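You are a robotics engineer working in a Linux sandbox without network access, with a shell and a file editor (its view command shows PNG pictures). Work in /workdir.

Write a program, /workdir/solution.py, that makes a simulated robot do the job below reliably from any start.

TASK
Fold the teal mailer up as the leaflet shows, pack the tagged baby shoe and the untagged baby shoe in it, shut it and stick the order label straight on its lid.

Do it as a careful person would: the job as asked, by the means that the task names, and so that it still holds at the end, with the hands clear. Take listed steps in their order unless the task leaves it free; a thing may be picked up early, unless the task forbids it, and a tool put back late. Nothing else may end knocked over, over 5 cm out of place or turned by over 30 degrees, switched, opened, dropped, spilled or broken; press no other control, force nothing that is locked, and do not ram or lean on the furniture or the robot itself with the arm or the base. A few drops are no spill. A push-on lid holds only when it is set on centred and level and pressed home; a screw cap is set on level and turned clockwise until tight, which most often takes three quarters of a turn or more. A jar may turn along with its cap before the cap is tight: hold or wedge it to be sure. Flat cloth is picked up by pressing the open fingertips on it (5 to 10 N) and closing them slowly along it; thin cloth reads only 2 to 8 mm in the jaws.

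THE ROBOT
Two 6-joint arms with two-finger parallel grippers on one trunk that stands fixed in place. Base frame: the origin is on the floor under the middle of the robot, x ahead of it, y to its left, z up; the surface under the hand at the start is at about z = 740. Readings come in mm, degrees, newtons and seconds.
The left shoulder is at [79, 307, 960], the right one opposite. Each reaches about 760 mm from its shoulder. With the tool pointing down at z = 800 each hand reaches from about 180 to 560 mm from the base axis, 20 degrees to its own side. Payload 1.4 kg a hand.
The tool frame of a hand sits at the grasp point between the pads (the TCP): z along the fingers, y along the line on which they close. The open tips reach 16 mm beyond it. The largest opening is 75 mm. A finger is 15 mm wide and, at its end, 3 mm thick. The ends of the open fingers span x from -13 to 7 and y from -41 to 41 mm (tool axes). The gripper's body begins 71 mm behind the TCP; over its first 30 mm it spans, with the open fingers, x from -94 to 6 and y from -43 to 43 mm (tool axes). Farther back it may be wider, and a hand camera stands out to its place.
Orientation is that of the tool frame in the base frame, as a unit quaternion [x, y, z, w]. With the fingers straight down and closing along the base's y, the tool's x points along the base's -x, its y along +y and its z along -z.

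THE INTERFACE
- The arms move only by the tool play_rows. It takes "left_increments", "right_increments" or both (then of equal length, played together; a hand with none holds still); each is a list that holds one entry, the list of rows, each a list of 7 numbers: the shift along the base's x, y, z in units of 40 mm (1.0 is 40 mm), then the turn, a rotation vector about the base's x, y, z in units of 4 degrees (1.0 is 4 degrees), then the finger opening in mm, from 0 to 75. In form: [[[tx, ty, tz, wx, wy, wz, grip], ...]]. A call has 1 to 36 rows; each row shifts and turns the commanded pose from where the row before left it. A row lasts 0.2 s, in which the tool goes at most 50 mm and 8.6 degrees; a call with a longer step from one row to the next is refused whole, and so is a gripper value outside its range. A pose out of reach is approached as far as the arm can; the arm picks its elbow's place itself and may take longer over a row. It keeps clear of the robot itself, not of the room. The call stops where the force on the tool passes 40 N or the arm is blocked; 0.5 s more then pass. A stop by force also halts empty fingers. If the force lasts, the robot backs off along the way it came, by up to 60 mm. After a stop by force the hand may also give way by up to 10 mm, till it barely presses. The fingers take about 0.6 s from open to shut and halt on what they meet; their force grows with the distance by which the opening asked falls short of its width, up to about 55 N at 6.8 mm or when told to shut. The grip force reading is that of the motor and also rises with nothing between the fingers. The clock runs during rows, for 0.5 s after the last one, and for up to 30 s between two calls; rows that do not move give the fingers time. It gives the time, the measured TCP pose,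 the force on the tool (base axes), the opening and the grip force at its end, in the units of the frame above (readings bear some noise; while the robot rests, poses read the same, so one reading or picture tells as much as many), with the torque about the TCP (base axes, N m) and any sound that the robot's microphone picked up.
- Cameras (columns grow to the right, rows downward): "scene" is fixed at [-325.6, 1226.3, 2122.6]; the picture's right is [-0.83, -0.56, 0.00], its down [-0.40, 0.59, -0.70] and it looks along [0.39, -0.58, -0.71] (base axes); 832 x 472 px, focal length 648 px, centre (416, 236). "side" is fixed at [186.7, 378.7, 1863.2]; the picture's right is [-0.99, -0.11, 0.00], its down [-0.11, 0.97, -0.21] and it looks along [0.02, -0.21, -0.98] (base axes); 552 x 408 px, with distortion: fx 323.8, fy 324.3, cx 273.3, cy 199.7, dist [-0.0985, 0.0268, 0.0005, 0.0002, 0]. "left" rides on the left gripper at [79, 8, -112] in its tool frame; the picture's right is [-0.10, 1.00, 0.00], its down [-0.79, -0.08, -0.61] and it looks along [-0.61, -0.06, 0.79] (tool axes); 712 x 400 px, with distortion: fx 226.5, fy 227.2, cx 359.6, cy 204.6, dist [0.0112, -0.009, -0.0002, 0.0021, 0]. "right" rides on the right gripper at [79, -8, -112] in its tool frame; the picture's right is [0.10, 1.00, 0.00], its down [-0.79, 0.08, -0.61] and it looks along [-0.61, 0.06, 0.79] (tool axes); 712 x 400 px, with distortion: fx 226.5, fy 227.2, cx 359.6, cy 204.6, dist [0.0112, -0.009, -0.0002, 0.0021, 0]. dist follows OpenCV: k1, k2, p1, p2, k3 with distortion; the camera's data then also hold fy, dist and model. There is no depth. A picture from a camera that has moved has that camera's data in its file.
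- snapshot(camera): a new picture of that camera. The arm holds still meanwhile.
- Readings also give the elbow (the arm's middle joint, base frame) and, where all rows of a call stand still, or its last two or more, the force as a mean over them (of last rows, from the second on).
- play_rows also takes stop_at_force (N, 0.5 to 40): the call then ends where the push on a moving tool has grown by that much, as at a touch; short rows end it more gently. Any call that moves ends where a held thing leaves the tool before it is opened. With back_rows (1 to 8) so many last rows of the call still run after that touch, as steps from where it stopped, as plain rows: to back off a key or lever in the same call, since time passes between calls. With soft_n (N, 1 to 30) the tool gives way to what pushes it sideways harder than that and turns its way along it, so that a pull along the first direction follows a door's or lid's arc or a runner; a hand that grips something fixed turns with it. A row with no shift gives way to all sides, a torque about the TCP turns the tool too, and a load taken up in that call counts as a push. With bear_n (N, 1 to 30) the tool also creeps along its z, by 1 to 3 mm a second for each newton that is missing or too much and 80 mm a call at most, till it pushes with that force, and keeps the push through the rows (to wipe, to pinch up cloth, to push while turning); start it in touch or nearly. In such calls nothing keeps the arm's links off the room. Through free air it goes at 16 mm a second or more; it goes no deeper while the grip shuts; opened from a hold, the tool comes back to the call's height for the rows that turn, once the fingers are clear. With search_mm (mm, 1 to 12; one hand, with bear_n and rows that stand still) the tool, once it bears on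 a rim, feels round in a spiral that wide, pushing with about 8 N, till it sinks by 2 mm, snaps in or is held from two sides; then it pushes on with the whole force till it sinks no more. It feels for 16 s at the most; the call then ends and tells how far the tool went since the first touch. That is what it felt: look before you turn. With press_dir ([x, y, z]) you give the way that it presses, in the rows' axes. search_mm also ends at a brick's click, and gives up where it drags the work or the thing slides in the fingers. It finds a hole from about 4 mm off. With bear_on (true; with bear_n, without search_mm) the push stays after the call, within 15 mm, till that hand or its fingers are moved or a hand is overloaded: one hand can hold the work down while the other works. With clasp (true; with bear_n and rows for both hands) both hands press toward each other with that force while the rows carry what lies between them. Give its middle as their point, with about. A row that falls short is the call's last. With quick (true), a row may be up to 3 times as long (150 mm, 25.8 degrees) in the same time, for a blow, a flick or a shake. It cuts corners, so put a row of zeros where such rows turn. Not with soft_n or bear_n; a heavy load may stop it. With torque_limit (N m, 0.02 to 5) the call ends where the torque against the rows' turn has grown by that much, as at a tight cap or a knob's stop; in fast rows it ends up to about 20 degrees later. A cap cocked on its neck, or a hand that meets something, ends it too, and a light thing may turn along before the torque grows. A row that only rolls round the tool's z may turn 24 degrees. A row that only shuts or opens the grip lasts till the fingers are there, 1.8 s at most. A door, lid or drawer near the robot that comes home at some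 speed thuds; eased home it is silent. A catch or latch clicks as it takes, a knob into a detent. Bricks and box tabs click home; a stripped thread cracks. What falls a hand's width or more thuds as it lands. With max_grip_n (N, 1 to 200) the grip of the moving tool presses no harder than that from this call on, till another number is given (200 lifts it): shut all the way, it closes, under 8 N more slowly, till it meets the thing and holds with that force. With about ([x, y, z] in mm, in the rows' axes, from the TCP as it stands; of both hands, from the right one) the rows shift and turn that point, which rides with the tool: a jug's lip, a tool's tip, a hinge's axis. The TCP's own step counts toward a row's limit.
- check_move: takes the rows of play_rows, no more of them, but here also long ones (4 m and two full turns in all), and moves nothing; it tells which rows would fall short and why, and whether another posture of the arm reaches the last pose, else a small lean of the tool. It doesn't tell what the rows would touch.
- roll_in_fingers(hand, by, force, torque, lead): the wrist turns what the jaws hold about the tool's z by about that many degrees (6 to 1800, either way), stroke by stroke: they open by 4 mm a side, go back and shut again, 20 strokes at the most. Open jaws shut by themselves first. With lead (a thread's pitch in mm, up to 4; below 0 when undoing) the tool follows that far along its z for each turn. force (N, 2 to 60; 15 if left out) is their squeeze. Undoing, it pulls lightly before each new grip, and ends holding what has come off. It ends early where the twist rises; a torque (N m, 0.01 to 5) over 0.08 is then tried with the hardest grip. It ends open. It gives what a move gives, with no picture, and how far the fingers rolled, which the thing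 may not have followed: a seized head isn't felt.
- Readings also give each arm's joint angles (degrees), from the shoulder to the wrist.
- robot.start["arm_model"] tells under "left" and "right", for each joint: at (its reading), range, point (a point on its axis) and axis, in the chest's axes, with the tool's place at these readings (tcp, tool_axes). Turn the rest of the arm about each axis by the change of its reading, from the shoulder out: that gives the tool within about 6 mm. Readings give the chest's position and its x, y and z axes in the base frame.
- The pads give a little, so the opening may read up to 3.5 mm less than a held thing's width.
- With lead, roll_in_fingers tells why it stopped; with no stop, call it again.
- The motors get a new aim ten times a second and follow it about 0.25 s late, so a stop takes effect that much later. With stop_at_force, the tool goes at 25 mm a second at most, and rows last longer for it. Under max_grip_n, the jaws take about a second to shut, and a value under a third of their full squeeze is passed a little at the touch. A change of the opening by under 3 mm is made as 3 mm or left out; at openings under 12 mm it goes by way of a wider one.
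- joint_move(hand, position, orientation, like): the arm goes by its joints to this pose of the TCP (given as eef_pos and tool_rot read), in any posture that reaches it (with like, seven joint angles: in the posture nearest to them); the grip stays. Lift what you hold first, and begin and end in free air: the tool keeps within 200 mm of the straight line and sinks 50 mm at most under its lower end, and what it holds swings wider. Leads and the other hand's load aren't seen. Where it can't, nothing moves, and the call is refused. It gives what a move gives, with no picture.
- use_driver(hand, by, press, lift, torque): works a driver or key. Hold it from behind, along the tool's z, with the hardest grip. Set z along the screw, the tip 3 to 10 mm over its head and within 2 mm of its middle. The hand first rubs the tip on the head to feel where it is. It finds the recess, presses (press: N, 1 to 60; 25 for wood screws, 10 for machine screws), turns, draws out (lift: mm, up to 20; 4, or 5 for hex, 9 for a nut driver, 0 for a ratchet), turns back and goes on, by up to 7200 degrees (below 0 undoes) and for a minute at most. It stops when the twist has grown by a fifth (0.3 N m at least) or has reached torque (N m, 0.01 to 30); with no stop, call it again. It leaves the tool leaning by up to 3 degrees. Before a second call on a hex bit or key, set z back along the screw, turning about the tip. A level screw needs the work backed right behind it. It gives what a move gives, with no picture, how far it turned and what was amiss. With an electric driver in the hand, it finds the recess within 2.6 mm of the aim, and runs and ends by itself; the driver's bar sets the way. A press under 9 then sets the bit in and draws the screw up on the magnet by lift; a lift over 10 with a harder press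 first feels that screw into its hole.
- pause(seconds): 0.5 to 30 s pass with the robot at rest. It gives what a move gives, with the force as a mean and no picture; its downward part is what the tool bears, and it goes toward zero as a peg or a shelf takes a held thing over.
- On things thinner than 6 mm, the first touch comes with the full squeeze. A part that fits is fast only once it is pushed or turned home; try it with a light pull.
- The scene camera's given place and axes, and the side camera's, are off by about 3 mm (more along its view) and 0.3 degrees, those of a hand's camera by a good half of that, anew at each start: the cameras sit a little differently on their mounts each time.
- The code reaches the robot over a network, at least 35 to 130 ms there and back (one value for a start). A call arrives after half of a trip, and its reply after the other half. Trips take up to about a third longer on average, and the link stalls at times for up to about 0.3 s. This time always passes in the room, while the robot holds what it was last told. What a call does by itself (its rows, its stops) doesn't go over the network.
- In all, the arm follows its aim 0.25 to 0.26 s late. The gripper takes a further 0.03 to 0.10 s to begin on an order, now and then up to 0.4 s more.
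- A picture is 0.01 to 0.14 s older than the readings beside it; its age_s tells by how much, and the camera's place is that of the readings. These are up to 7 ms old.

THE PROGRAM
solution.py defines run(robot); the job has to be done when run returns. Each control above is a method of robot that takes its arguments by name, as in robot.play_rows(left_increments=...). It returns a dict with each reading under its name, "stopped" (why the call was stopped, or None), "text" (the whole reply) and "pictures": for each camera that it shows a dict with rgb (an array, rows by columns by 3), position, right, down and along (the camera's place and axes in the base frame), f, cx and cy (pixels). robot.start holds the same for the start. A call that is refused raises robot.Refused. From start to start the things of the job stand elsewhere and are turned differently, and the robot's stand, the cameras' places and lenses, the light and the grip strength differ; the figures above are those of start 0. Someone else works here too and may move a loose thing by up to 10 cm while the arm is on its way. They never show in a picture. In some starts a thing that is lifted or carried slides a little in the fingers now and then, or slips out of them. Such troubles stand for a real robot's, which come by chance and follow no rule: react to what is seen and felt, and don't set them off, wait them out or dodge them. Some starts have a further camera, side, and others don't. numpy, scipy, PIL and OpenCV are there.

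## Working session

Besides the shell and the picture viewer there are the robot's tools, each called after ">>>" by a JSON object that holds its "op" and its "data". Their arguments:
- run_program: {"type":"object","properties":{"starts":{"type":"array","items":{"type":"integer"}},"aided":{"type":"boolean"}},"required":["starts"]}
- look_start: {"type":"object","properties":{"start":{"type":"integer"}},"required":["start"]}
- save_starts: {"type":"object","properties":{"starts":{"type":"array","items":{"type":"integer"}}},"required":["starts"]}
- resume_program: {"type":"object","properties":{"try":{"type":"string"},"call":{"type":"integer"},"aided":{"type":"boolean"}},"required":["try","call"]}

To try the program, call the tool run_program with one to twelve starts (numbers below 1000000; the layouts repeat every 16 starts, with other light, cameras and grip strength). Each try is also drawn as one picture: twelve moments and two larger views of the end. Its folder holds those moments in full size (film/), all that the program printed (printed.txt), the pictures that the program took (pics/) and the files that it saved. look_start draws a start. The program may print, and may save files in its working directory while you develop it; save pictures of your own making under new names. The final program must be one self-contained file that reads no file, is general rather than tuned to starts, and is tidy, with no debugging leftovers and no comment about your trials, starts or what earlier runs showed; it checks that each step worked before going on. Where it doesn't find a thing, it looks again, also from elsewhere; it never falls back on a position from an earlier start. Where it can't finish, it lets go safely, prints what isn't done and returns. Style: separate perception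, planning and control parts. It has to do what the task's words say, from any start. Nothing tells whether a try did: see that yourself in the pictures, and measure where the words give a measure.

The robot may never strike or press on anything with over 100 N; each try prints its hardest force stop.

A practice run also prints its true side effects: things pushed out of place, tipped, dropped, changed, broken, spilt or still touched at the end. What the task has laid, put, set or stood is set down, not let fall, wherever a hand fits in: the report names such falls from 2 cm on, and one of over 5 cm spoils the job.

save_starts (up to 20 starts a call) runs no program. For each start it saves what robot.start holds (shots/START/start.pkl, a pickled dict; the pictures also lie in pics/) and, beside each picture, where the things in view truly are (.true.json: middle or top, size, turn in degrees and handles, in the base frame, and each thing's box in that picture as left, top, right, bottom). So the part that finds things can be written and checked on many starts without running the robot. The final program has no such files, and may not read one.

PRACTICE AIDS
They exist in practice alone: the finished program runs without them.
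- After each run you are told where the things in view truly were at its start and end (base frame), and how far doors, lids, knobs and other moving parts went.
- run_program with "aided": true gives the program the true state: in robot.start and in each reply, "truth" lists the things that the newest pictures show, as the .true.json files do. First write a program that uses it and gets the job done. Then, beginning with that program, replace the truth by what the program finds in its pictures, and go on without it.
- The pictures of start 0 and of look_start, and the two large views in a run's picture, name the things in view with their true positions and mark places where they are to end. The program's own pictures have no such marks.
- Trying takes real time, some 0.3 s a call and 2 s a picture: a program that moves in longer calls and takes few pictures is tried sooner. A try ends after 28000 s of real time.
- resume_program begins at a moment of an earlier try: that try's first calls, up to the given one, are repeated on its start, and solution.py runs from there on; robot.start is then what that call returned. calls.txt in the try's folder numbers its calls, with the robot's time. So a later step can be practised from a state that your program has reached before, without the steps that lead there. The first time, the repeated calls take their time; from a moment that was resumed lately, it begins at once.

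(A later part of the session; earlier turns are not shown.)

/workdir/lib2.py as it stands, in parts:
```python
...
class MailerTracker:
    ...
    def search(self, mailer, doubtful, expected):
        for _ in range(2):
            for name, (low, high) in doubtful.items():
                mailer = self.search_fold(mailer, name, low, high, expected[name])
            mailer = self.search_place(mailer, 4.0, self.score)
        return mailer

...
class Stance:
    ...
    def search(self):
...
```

```bash
cd /workdir && cat harness.py ed.py lg.sh build.py dryall.sh
```

```text
"""Dev harness around lib2: logging of truth against estimates, checkpoints, picture metadata."""
import sys,pickle,time,glob,traceback,copy
sys.path.insert(0,'/workdir')
import lib2
from lib2 import *
np.set_printoptions(suppress=True,precision=1,linewidth=200)
TRUE={'front wall':'front','back wall':'back','lid':'lid','tuck flap':'tuck'}
SH={'front':'F','back':'B','lid':'lid','tuck':'T'}
for s_ in HANDS:
    for k,l,v in (('front ear','front ear','fe'),('back ear','back ear','be'),('outer wall','outer','o'),('wall top','top','t'),('inner wall','inner','i'),('lid wing','wing','w')):
        TRUE[f'{s_} {k}']=f'{s_} {l}';SH[f'{s_} {l}']=s_[0].upper()+v
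class State:
    lines=[];pics=[];T={};fresh={};clock=0;job=None;t0=time.process_time();cpu={}
S=State
def say(*a):
    S.lines.append(' '.join(str(x) for x in a));open('log.txt','w').write('\n'.join(S.lines)+'\n')
lib2.print=lambda *a:(say('>>',*a),print(*a))
class Counted:
    def __init__(s,robot,n=0):
        s._r=robot;s.n=n;s.note(robot.start)
    def note(s,reply):
        S.clock=reply.get('clock',S.clock);S.reply=reply
        if reply.get('pictures'):
            for t in reply.get('truth',[]): S.T[t['name']]=t;S.fresh[t['name']]=s.n
        extra=[f'{k}: {v}' for k,v in reply.items() if not k.startswith(('left_','right_','chest','text','clock','truth','pictures','stopped','arm_model','taken')) and 'joints allow' not in k and 'stops so far' not in k]
        if reply.get('stopped') or extra: say('  !',s.n,reply.get('stopped'),extra,reply.get('left_force'),reply.get('right_force'),where())
    def __getattr__(s,k):
        v=getattr(s._r,k)
        if k in('start','Refused'): return v
        def f(**kw):
            s.n+=1
            r=v(**kw);s.note(r);return r
        return f
def where():
    return '/'.join(f'{f.name}:{f.lineno}' for f in traceback.extract_stack() if f.filename.endswith('lib2.py') and f.name not in('persist','play','move','go','work'))
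def true_folds(since):
    return {TRUE[n[12:]]:t['now'] for n,t in S.T.items() if 'now' in t and S.fresh[n]>since}
def true_frame():
    m=S.T.get('teal mailer')
    return None if m is None else planar(*m['centre'][:2],m['yaw'])
def fmt(F): return f'({F[0,3]:.0f},{F[1,3]:.0f},{heading(F):.0f})'
_develop=Rig.develop
def develop(s,camera,reply):
    p=_develop(s,camera,reply);n=getattr(s.robot,'n',0)
    if reply is not s.robot.start:
        m=S.job.mailer if S.job else None
        S.pics.append(dict(n=n,camera=camera,arms=p.arms,pose=p.pose,gain=p.gain,truth=reply.get('truth'),where=where(),step=S.step,
            data={k:v for k,v in reply['pictures'][camera].items() if k!='rgb'},mailer=m and (m.frame,dict(m.folds)),models=copy.deepcopy(s.models),hidden=None))
    return p
Rig.develop=develop
_look=Worker.look
def look(s,*hands,doubtful=None):
    n=s.rig.robot.n;before=s.mailer;t=time.process_time();err=None
    try: return _look(s,*hands,doubtful=doubtful)
    except Failed as e: err=e;raise
    finally:
        for p in S.pics[-len(hands):]: p['doubtful']=doubtful;p['group']=n
        tf=true_folds(n);m=s.mailer;T=true_frame();txt=''
        if T is not None:
            off=getattr(s,'offset',np.eye(4));T=off@T;d=invert(T)@m.frame
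            txt=f'err({d[0,3]:.0f},{d[1,3]:.0f},{heading(d):.0f}) tilt {S.T["teal mailer"].get("tilt")}'
        fs=' '.join(f'{SH[k]}={m.folds[k]:.0f}/{tf[k]:.0f}' if k in tf else f'{SH[k]}={m.folds[k]:.0f}' for k in SH if k in (doubtful or {}) or (k in tf and abs(tf[k]-m.folds[k])>5) or (T is None and abs(m.folds[k]-before.folds[k])>4))
        mv=gap(before.frame,m.frame)
        say(f'  look {n+1}',''.join(h[0] for h in hands),fmt(m.frame),f'mv {mv[0]:.0f}/{mv[1]:.0f}',txt,fs,f'[{S.fit}]',f'FAILED {err}' if err else '',f'{time.process_time()-t:.1f}s')
Worker.look=look
_explains=MailerTracker.explains
def explains(s,mailer,agreeing):
    S.fit=f'n{agreeing} ov{s.overlap(mailer):.2f}';return _explains(s,mailer,agreeing)
MailerTracker.explains=explains
_cal=lib2.calibrate_arms
def cal(models,sessions):
    f,mis=_cal(models,sessions);say('  calib views',len(sessions[-1][1]),f'misfit {mis:.2f}',fmt(f),'true',fmt(true_frame()) if S.T else '',[models[h].params[3:6] for h in HANDS])
    if S.T: S.job.offset=f@invert(true_frame())
    return f,mis
lib2.calibrate_arms=cal
_pinch=Job.pinch
def pinch(s,hand,what):
    try: _pinch(s,hand,what)
    finally: say('  pinch',what,s.rig[hand].width)
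Job.pinch=pinch
def checkpoint(job,number):
    d=dict(job.__dict__);rig=copy.copy(job.rig);rig.robot=None;d['rig']=rig
    for a in rig.arms.values(): a.reading={k:v for k,v in a.reading.items() if k!='pictures'}
    if number>Job.STEPS.index(next(s for s in Job.STEPS if s[0]=='fold the front wall')): d['sessions']=[]
    pickle.dump((d,job.rig.robot.n),open(f'ck_{number}.pkl','wb'))
def number_of(name): return name if isinstance(name,int) else next(i for i,s in enumerate(Job.STEPS) if name in s[0])
def restore(robot,run,step):
    d,n=pickle.load(open(glob.glob(f'/workdir/runs/{run}*')[0]+f'/ck_{number_of(step)}.pkl','rb'))
    job=Job.__new__(Job);job.__dict__.update(d);job.rig.robot=Counted(robot,n);return job
def drive(robot,resume=None,until=None,tries=None,after=None):
    S.step='start';first=0
    if resume: job=restore(robot,*resume);first=number_of(resume[1])
    else: job=Job(Counted(robot))
    S.job=job
    if tries: Job.TRIES=tries
    try:
        for number,step in enumerate(Job.STEPS):
            if number<first: continue
            checkpoint(job,number)
            if until is not None and number>=number_of(until): break
            S.step=step[0];say(f'STEP {number} call {job.rig.robot.n} t={S.clock:.0f} cpu={time.process_time()-S.t0:.0f}',step[0])
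            ok=job.persist(*step)
            if 'survey' in step[0] and ok:
                off=getattr(job,'offset',np.eye(4))
                say('  room: front',job.room.outline[:,0].min(),'leaflet',job.room.leaflet_foot,'label',fmt(job.room.label),'shoes',*map(fmt,job.room.shoes),'| true',*[fmt(off@planar(*t['centre'][:2],t['yaw'])) for n,t in S.T.items() if 'shoe' in n or 'label' in n])
            if 'choose' in step[0] and ok: say('  stances',*{f'{fmt(v.frame)}={v.least:.0f}':0 for v in job.stances.values()},job.lid_side,job.label_grip and (job.lid.hand,job.label_grip.skew,job.label_grip.camera_side))
            if not ok: say('GAVE UP');break
        if after: after(job)
    except BaseException:
        say(traceback.format_exc())
    finally:
        say(f'END call {job.rig.robot.n} t={S.clock:.0f} cpu={time.process_time()-S.t0:.0f}')
        pickle.dump(S.pics,open('pics.pkl','wb'))
def sub(f,a,b):
    import glob
    p=glob.glob('/workdir/src/'+f+'*')[0];s=open(p).read();assert s.count(a)==1,(f,s.count(a),a);open(p,'w').write(s.replace(a,b))
def suball(f,a,b):
    import glob
    p=glob.glob('/workdir/src/'+f+'*')[0];s=open(p).read();assert s.count(a)>=1,(f,a);open(p,'w').write(s.replace(a,b))
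def between(f,a,b,new):
    """replace from the start of a up to (not including) b"""
    import glob
    p=glob.glob('/workdir/src/'+f+'*')[0];s=open(p).read();assert s.count(a)==1,(f,s.count(a),a);i=s.index(a);j=s.index(b,i+1) if b else len(s);open(p,'w').write(s[:i]+new+s[j:])
#!/bin/bash
# logs of the newest run (all its starts); optional grep -v pattern
n=$(ls /workdir/runs | tail -1 | cut -d_ -f1)
for d in /workdir/runs/${n}_*; do echo "== $(basename $d)"; grep -v -E "${1:-^$}" $d/log.txt | cut -c1-260; done; date +%T
import glob,sys
open('/workdir/lib2.py','w').write(''.join(open(f).read() for f in sorted(glob.glob('/workdir/src/*.py'))))
#!/bin/bash
cd /workdir; export OMP_NUM_THREADS=1
a=${1:-"0 1 2 3 4 5 6 7"}; b=${2:-"8 9 10 11 12 13 14 15"}
timeout 570 python3 dry2.py $a > tmp/d1.txt 2>&1 & timeout 570 python3 dry2.py $b > tmp/d2.txt 2>&1; wait; cat tmp/d1.txt tmp/d2.txt | grep -v "^ *$" | grep -v "room front" | cut -c1-700
```

```bash
cd /workdir && ls runs | tail -14; grep -E "STEP|END" runs/080_start3/log.txt; sed -n '/STEP 17/,$p' runs/080_start3/log.txt | cut -c1-220; ls runs/080_start3; nproc
```

```text
077_start9
078_start3
078_start4
078_start5
078_start9
079_start3
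080_start10
080_start11
080_start2
080_start3
080_start4
080_start5
080_start6
080_start7
STEP 0 call 0 t=0 cpu=0 find the mailer
STEP 1 call 0 t=0 cpu=0 calibrate the arms
STEP 2 call 34 t=51 cpu=2 survey the table
STEP 3 call 47 t=70 cpu=4 choose a place for the blank
STEP 4 call 47 t=70 cpu=4 lay the blank ready
STEP 5 call 106 t=195 cpu=14 calibrate the arms again
STEP 6 call 146 t=266 cpu=18 fold the front wall
STEP 7 call 165 t=311 cpu=21 fold the first lid wing
STEP 8 call 185 t=358 cpu=23 fold the second lid wing
STEP 9 call 195 t=381 cpu=24 fold the tuck flap
STEP 10 call 210 t=417 cpu=26 fold the back wall
STEP 11 call 223 t=444 cpu=29 choose places for the box
STEP 12 call 223 t=444 cpu=29 turn the mailer
STEP 13 call 233 t=465 cpu=30 fold the right front ear
STEP 14 call 247 t=497 cpu=32 fold the right back ear
STEP 15 call 256 t=518 cpu=33 fold the left front ear
STEP 16 call 270 t=546 cpu=35 fold the left back ear
STEP 17 call 279 t=567 cpu=36 raise the right outer wall
STEP 18 call 307 t=624 cpu=39 raise the left outer wall
STEP 19 call 330 t=670 cpu=41 lock the right side
END call 370 t=763 cpu=44
STEP 17 call 279 t=567 cpu=36 raise the right outer wall
  look 283 rl (391,-5,-89) mv 1/0 err(-0,-0,-0) tilt 0 Ro=-1/-0 Rt=-1/-0 Ri=-0/0 [n639 ov0.96]  0.9s
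  look 286 r (390,-5,-89) mv 1/0 err(0,-1,-0) tilt 0  [n371 ov0.97]  0.3s
  look 291 r (391,-5,-89) mv 1/0 err(0,-0,-0) tilt 0 Rt=-1/3 Ri=8/3 [n378 ov0.97]  0.4s
  look 296 r (391,-6,-89) mv 0/0 err(0,-0,-0) tilt 0 Rt=4/5 Ri=7/5 [n368 ov0.97]  0.4s
  look 301 r (391,-6,-89) mv 1/0 err(0,-1,-0) tilt 0 Rt=8/7 Ri=8/6 [n377 ov0.97]  0.4s
  pinch the inner wall 0.8
  look 307 r (392,-6,-90) mv 1/0 err(0,1,-1) tilt 0 Ro=35/34 Rt=11/20 Ri=16/9 [n428 ov0.95]  0.4s
STEP 18 call 307 t=624 cpu=39 raise the left outer wall
  look 311 lr (391,-5,-90) mv 1/0 err(-0,-0,-0) tilt 0 Lo=1/1 Lt=0/-0 Li=1/0 Rt=12/20 Ri=17/9 [n595 ov0.97]  0.8s
  look 314 l (392,-6,-89) mv 1/0 err(0,0,-0) tilt 0 Rt=12/20 Ri=17/9 [n336 ov0.97]  0.3s
  look 319 l (392,-5,-89) mv 1/0 err(-0,0,-0) tilt 0 Lt=-2/4 Li=10/3 Rt=12/20 Ri=17/9 [n338 ov0.97]  0.4s
  look 324 l (391,-5,-90) mv 0/0 err(-0,-0,-0) tilt 0 Lt=8/7 Li=5/5 Rt=12/20 Ri=17/9 [n334 ov0.97]  0.4s
  pinch the inner wall 1.0
  look 330 l (391,-5,-89) mv 0/0 err(-0,-0,-0) tilt 0 Lo=35/34 Lt=10/19 Li=15/8 Rt=12/20 Ri=17/9 [n380 ov0.94]  0.3s
STEP 19 call 330 t=670 cpu=41 lock the right side
  look 334 r (391,-4,-90) mv 2/0 err(-2,0,-0) tilt 0 Lt=10/19 Li=15/8 Rt=12/20 Ri=17/9 [n403 ov0.97]  0.3s
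  pinch the front wall 1.3
  look 338 l (396,-3,-90) mv 4/0 err(2,1,-1) tilt 0 B=52 Lfe=77/83 Lo=35/26 Lt=10/19 Li=15/8 Rfe=75/82 Ro=32/25 Rt=12/20 Ri=17/9 [n370 ov0.91]  0.4s
  look 347 r (395,-2,-90) mv 1/0 err(1,-0,-1) tilt 0 Lbe=75/87 Lo=33/23 Lt=10/19 Li=15/8 Rt=11/20 Ri=17/9 [n439 ov0.82]  0.5s
>> Trouble trying to lock the right side: the tabs did not click into their slots.
  look 366 r (400,1,-103) mv 5/14 err(0,7,-14) tilt 0 F=89/74 Lo=33/25 Lt=10/19 Li=15/8 Ro=46/21 Rt=42/20 Ri=48/9 [n34 ov0.80]  0.4s
>> Trouble trying to lock the right side: the mailer was not where it had been.
GAVE UP
END call 370 t=763 cpu=44
calls.txt
ck_0.pkl
ck_1.pkl
ck_10.pkl
ck_11.pkl
ck_12.pkl
ck_13.pkl
ck_14.pkl
ck_15.pkl
ck_16.pkl
ck_17.pkl
ck_18.pkl
ck_19.pkl
ck_2.pkl
ck_3.pkl
ck_4.pkl
ck_5.pkl
ck_6.pkl
ck_7.pkl
ck_8.pkl
ck_9.pkl
film
film.png
log.txt
pics
pics.pkl
printed.txt
solution.py
2
```

```bash
cd /workdir && grep -n "class MailerView" src/c_perception.py; sed -n '/^class MailerView/,/^def find_table/p' src/c_perception.py | head -230
```

```text
450:class MailerView:
class MailerView:
    """One picture, prepared for comparing it with models of the mailer."""

    SHRINK, DIRECTIONS, EDGE_WORTH = 3, 6, 5.0

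    def __init__(self, picture):
        self.picture = picture
        colours = picture.colours()
        teal = is_teal(*colours).astype(np.float32)
        self.tealness = tealness(picture)
        self.shade = np.log(colours[0] + 8)
        self.area = self.shrunk(mailer_evidence(*colours) * ~picture.hidden) * self.SHRINK**2
        self.teal = float((teal * ~picture.hidden).sum())
        features = cv2.GaussianBlur(np.dstack([self.shade * 16, teal * 6]), (0, 0), 1.2)
        du, dv = (cv2.Sobel(features, cv2.CV_32F, *order, scale=1 / 8) for order in ((1, 0), (0, 1)))
        near_teal = cv2.dilate(teal, np.ones((5, 5), np.uint8))
        self.edges = []
        for angle in np.arange(self.DIRECTIONS) * 180 / self.DIRECTIONS:
            across, along = (np.abs(du * cosd(a) + dv * sind(a)).max(2) for a in (angle, angle + 90))
            strength = cv2.dilate(ramp(across - along, 0.1, 0.7) * near_teal, np.ones((5, 5), np.uint8))
            self.edges.append(cv2.blur(strength, (5, 5)))
        self.edges = np.array(self.edges)

    def shrunk(self, image):
        rows, columns = (size // self.SHRINK for size in image.shape)
        return cv2.resize(image[:rows * self.SHRINK, :columns * self.SHRINK].astype(np.float32), (columns, rows),
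                          interpolation=cv2.INTER_AREA)

    def rims(self, frames):
        """The rim points that should show as edges: number, place on the panel, pixel, normal and scale."""
        eye = self.picture.pose[:3, 3]
        rotations, origins = frames[RIM_PANEL, :3, :3], frames[RIM_PANEL, :3, 3]
        local = RIM_POINTS + CARD * Z * (((eye - origins) * rotations[:, :, 2]).sum(1) > 0)[:, None]
        points, normals, tangents = (np.einsum("nij,nj->ni", rotations, v)
                                     for v in (local, RIM_NORMALS, np.cross(Z, RIM_NORMALS)))
        points += origins
        pixels, across = edge_normals(self.picture, None, points, normals, tangents)
        neighbours = frames[np.minimum(RIM_NEIGHBOUR, len(frames) - 1), :3, 2]
        smooth = (RIM_NEIGHBOUR < len(frames)) & ((neighbours * rotations[:, :, 2]).sum(1) > cosd(25))
        shown = np.flatnonzero(~smooth & self.picture.shows(pixels))
        shown = shown[in_plain_sight(frames, eye, points[shown])]
        scale = np.linalg.norm(self.picture.project(points[shown] + tangents[shown]) - pixels[shown], axis=1)
        return shown, local[shown], pixels[shown], across[shown], scale

    def covered(self, polygons):
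        """Teal that a model covers, less what it covers wrongly, in pixels."""
        return self.area[self.picture.silhouette(polygons, self.SHRINK) > 0].sum()

    def edge_support(self, frames):
        _, _, pixels, across, scale = self.rims(frames)
        direction = np.round(np.arctan2(across[:, 1], across[:, 0]) / np.pi * self.DIRECTIONS).astype(int)
        u, v = pixels.round().astype(int).T
        return self.EDGE_WORTH * 6.0 * np.minimum(scale, 2.5) @ (self.edges[direction % self.DIRECTIONS, v, u] - 0.35)

    def match_edges(self, mailer, span):
        """Rim points that have an edge near them: panel, place on it, the edge's pixel and its normal."""
        shown, local, pixels, across, _ = self.rims(mailer.frames())
        inner = sample(self.picture.silhouette(mailer.polygons()), (pixels + 3.5 * across)[None])[0] > 0
        edges, found = find_edges(self.tealness, pixels, across, span)
        steps, stepped = find_steps(self.shade, pixels, across, span)
        edges = np.where(inner[:, None], steps, edges)
        found = np.where(inner, stepped, found) & self.picture.shows(edges)
        return RIM_PANEL[shown[found]], local[found], edges[found], across[found]


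class MailerTracker:
    """Fits the mailer's model to pictures: first by search, then by least squares on its edges."""

    def __init__(self, pictures):
        self.views = [MailerView(picture) for picture in pictures]
        self.teal = sum(view.teal for view in self.views) + 1.0

    def overlap(self, mailer):
        polygons = mailer.polygons()
        return sum(view.covered(polygons) for view in self.views) / self.teal

    def score(self, mailer):
        frames = mailer.frames()
        return self.overlap(mailer) + sum(view.edge_support(frames) for view in self.views) / self.teal

    def search_place(self, mailer, step, score):
        best = score(mailer)
        while step >= 2:
            moves = [m for s in (step, -step) for m in (shift(x=s), shift(y=s), turn(Z, s / 2.5))]
            trials = [mailer.moved_to(mailer.frame @ move) for move in moves]
            scores = [score(trial) for trial in trials]
            if max(scores) > best:
                best, mailer = max(scores), trials[int(np.argmax(scores))]
            else:
                step /= 2
        return mailer

    def search_fold(self, mailer, name, low, high, expected):
        angles = np.r_[np.arange(low, high + 0.1, 3.0), expected]
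        scores = [self.score(mailer.with_folds({name: angle})) - 4e-3 * min(1.0, abs(angle - expected) / 30)
                  for angle in angles]
        return mailer.with_folds({name: angles[np.argmax(scores)]})

    def refine(self, mailer, spreads):
        """Also gives how many rim points agree with the fit."""
        damping = 3.0 / np.array([4.0, 4.0, 2.0, *spreads.values()]) ** 2

        def model(x):
            folds = {name: mailer.folds[name] + change for name, change in zip(spreads, x[3:])}
            return Mailer(mailer.frame @ shift(*x[:2]) @ turn(Z, x[2]), mailer.folds | folds)

        def residuals(x):
            frames = model(x).frames()
            return np.concatenate([
                ((view.picture.project(np.einsum("nij,nj->ni", frames[panel, :3, :3], local) + frames[panel, :3, 3])
                  - edges) * across).sum(1) for view, (panel, local, edges, across) in zip(self.views, seen)])

        x = np.zeros(len(damping))
        for span in (8, 5, 4):
            seen = [view.match_edges(model(x), span) for view in self.views]
            x, errors = robust_steps(residuals, x, span / 4, damping, rounds=2)
        return model(x), int((np.abs(errors) < 1.5).sum())

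    def search(self, mailer, doubtful, expected):
        for _ in range(2):
            for name, (low, high) in doubtful.items():
                mailer = self.search_fold(mailer, name, low, high, expected[name])
            mailer = self.search_place(mailer, 4.0, self.score)
        return mailer

    def fit(self, mailer, doubtful):
        """The mailer as the pictures show it; doubtful gives the range of each fold that may be far off."""
        starts = [mailer, self.search_place(mailer, 8.0, self.overlap)]
        distance, angle = gap(starts[0].frame, starts[1].frame)
        found = [self.search(start, doubtful, mailer.folds) for start in starts[:1 + (distance + 2 * angle > 5)]]
        best = max(found, key=lambda trial: self.score(trial) - 3e-4 * gap(trial.frame, mailer.frame)[0])
        spreads = {name: 4.0 if name in doubtful else 1.5 for name, angle in best.folds.items()
                   if name in doubtful or abs(angle) > 3}
        return self.refine(best, spreads)

    def explains(self, mailer, agreeing):
        return agreeing >= 25 and self.overlap(mailer) > 0.7

    def find_again(self, mailer):
        """Looks for a mailer that has been moved."""
        trials = [mailer.moved_to(shift(x, y) @ mailer.frame @ turn(Z, yaw))
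                  for x, y, yaw in itertools.product(range(-120, 121, 40), range(-120, 121, 40), (-20, 0, 20))]
        trials.sort(key=self.overlap, reverse=True)
        return max((self.search_place(trial, 16.0, self.overlap) for trial in trials[:3]), key=self.score)
```

```bash
cd /workdir && for d in runs/080_*; do echo "== $d"; python3 - $d <<'E'
import re,sys
step=None
for l in open(sys.argv[1]+'/log.txt'):
    if l.startswith('STEP'): step=l.split()[1]
    m=re.search(r'err\((-?\d+),(-?\d+),(-?\d+)\)',l)
    if m:
        x,y,a=map(int,m.groups())
        if max(abs(x),abs(y))>=4 or abs(a)>=3: print(step,l.strip()[:150])
    if l.startswith('  !'): print(step,l.strip()[:260])
E
done; cat tmp/rl.py
```

```text
== runs/080_start10
10 ! 194 stopped in row 1 (right hand): the force on the tool passed its limit at 40 N (the readings are from after the stop); the commanded pose is now the measured one [] [0.2, -0.3, 0.6] [1.1, 0.6, 0.0] fold_back_wall:2380/pinch:2336/grip:2048
== runs/080_start11
12 look 214 l (443,-36,13) mv 19/8 err(-7,3,-1) tilt 0 F=73/57 [n171 ov0.96]  0.6s
== runs/080_start2
10 ! 198 stopped in row 1 (right hand): the force on the tool passed its limit at 40 N (the readings are from after the stop); the commanded pose is now the measured one [] [-0.9, -0.1, 2.6] [-0.5, 1.1, 0.1] fold_back_wall:2380/pinch:2336/grip:2048
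10 ! 211 stopped in row 1 (right hand): the force on the tool passed its limit at 40 N (the readings are from after the stop); the commanded pose is now the measured one [] [-1.0, -0.4, 0.9] [-0.2, -0.1, 0.9] fold_back_wall:2380/pinch:2336/grip:2048
== runs/080_start3
4 ! 53 stopped in row 2 (left hand): the held thing left the tool; the commanded pose is now the measured one [] [2.0, 0.6, -0.1] [0.6, -0.8, 1.8] take_stance:2297/clear_shoes:2306/put_shoe:2487/travel:2111
6 look 165 r (387,1,-2) mv 8/1 err(-0,-8,0) tilt 0 F=82/73 [n66 ov0.96]  0.4s
19 look 366 r (400,1,-103) mv 5/14 err(0,7,-14) tilt 0 F=89/74 Lo=33/25 Lt=10/19 Li=15/8 Ro=46/21 Rt=42/20 Ri=48/9 [n34 ov0.80]  0.4s
== runs/080_start4
10 ! 162 stopped in row 1 (right hand): the force on the tool passed its limit at 40 N (the readings are from after the stop); the commanded pose is now the measured one [] [-0.1, -0.5, 0.7] [0.2, 0.3, 0.0] fold_back_wall:2380/pinch:2336/grip:2048
10 ! 177 stopped in row 1 (right hand): the force on the tool passed its limit at 40 N (the readings are from after the stop); the commanded pose is now the measured one [] [0.0, -0.7, 1.5] [-0.2, 0.4, 0.2] fold_back_wall:2380/pinch:2336/grip:2048
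== runs/080_start5
6 look 122 l (359,174,-179) mv 7/0 err(-1,-8,1) tilt 0 F=81/73 [n53 ov0.96]  0.7s
== runs/080_start6
6 look 125 l (375,33,179) mv 7/1 err(-1,-7,0) tilt 0 F=81/73 [n51 ov0.96]  0.4s
19 look 323 r (366,-6,-101) mv 11/9 err(11,-6,-9) tilt 0 F=89/74 Lo=35/25 Lt=10/19 Li=15/6 Ro=46/18 Rt=42/22 Ri=48/6 [n46 ov0.82]  0.6s
== runs/080_start7
"""re-run a look offline: rl.py run n ..."""
import sys;sys.path[:0]=['/workdir','/workdir/tmp']
from off import *
from harness import TRUE,SH
def group(run,n):
    M=metas(run);g=[m for m in M if m.get('group')==n-1];return g
def tf(g):
    return {TRUE[t['name'][12:]]:t['now'] for m in g for t in m['truth'] or [] if 'now' in t}
def relook(run,n,doubt=None):
    g=group(run,n);P=[pic(m) for m in g];tr=MailerTracker(P);before=Mailer(*g[0]['mailer']);d=doubt or g[0]['doubtful'] or {}
    m,k=tr.fit(before,d);return g,P,tr,before,m,k
if __name__=='__main__':
    ims=[]
    for a in sys.argv[1:]:
        run,n=a.split(':');g,P,tr,b,m,k=relook(run,int(n));T=tf(g)
        print(a,k,round(tr.overlap(m),2),{SH[x]:(round(m.folds[x]),T.get(x)) for x in SH if abs(m.folds[x])>3})
        ims+=[draw(p,m)[::-1,::-1].copy() for p in P]
    sheet(ims)
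```

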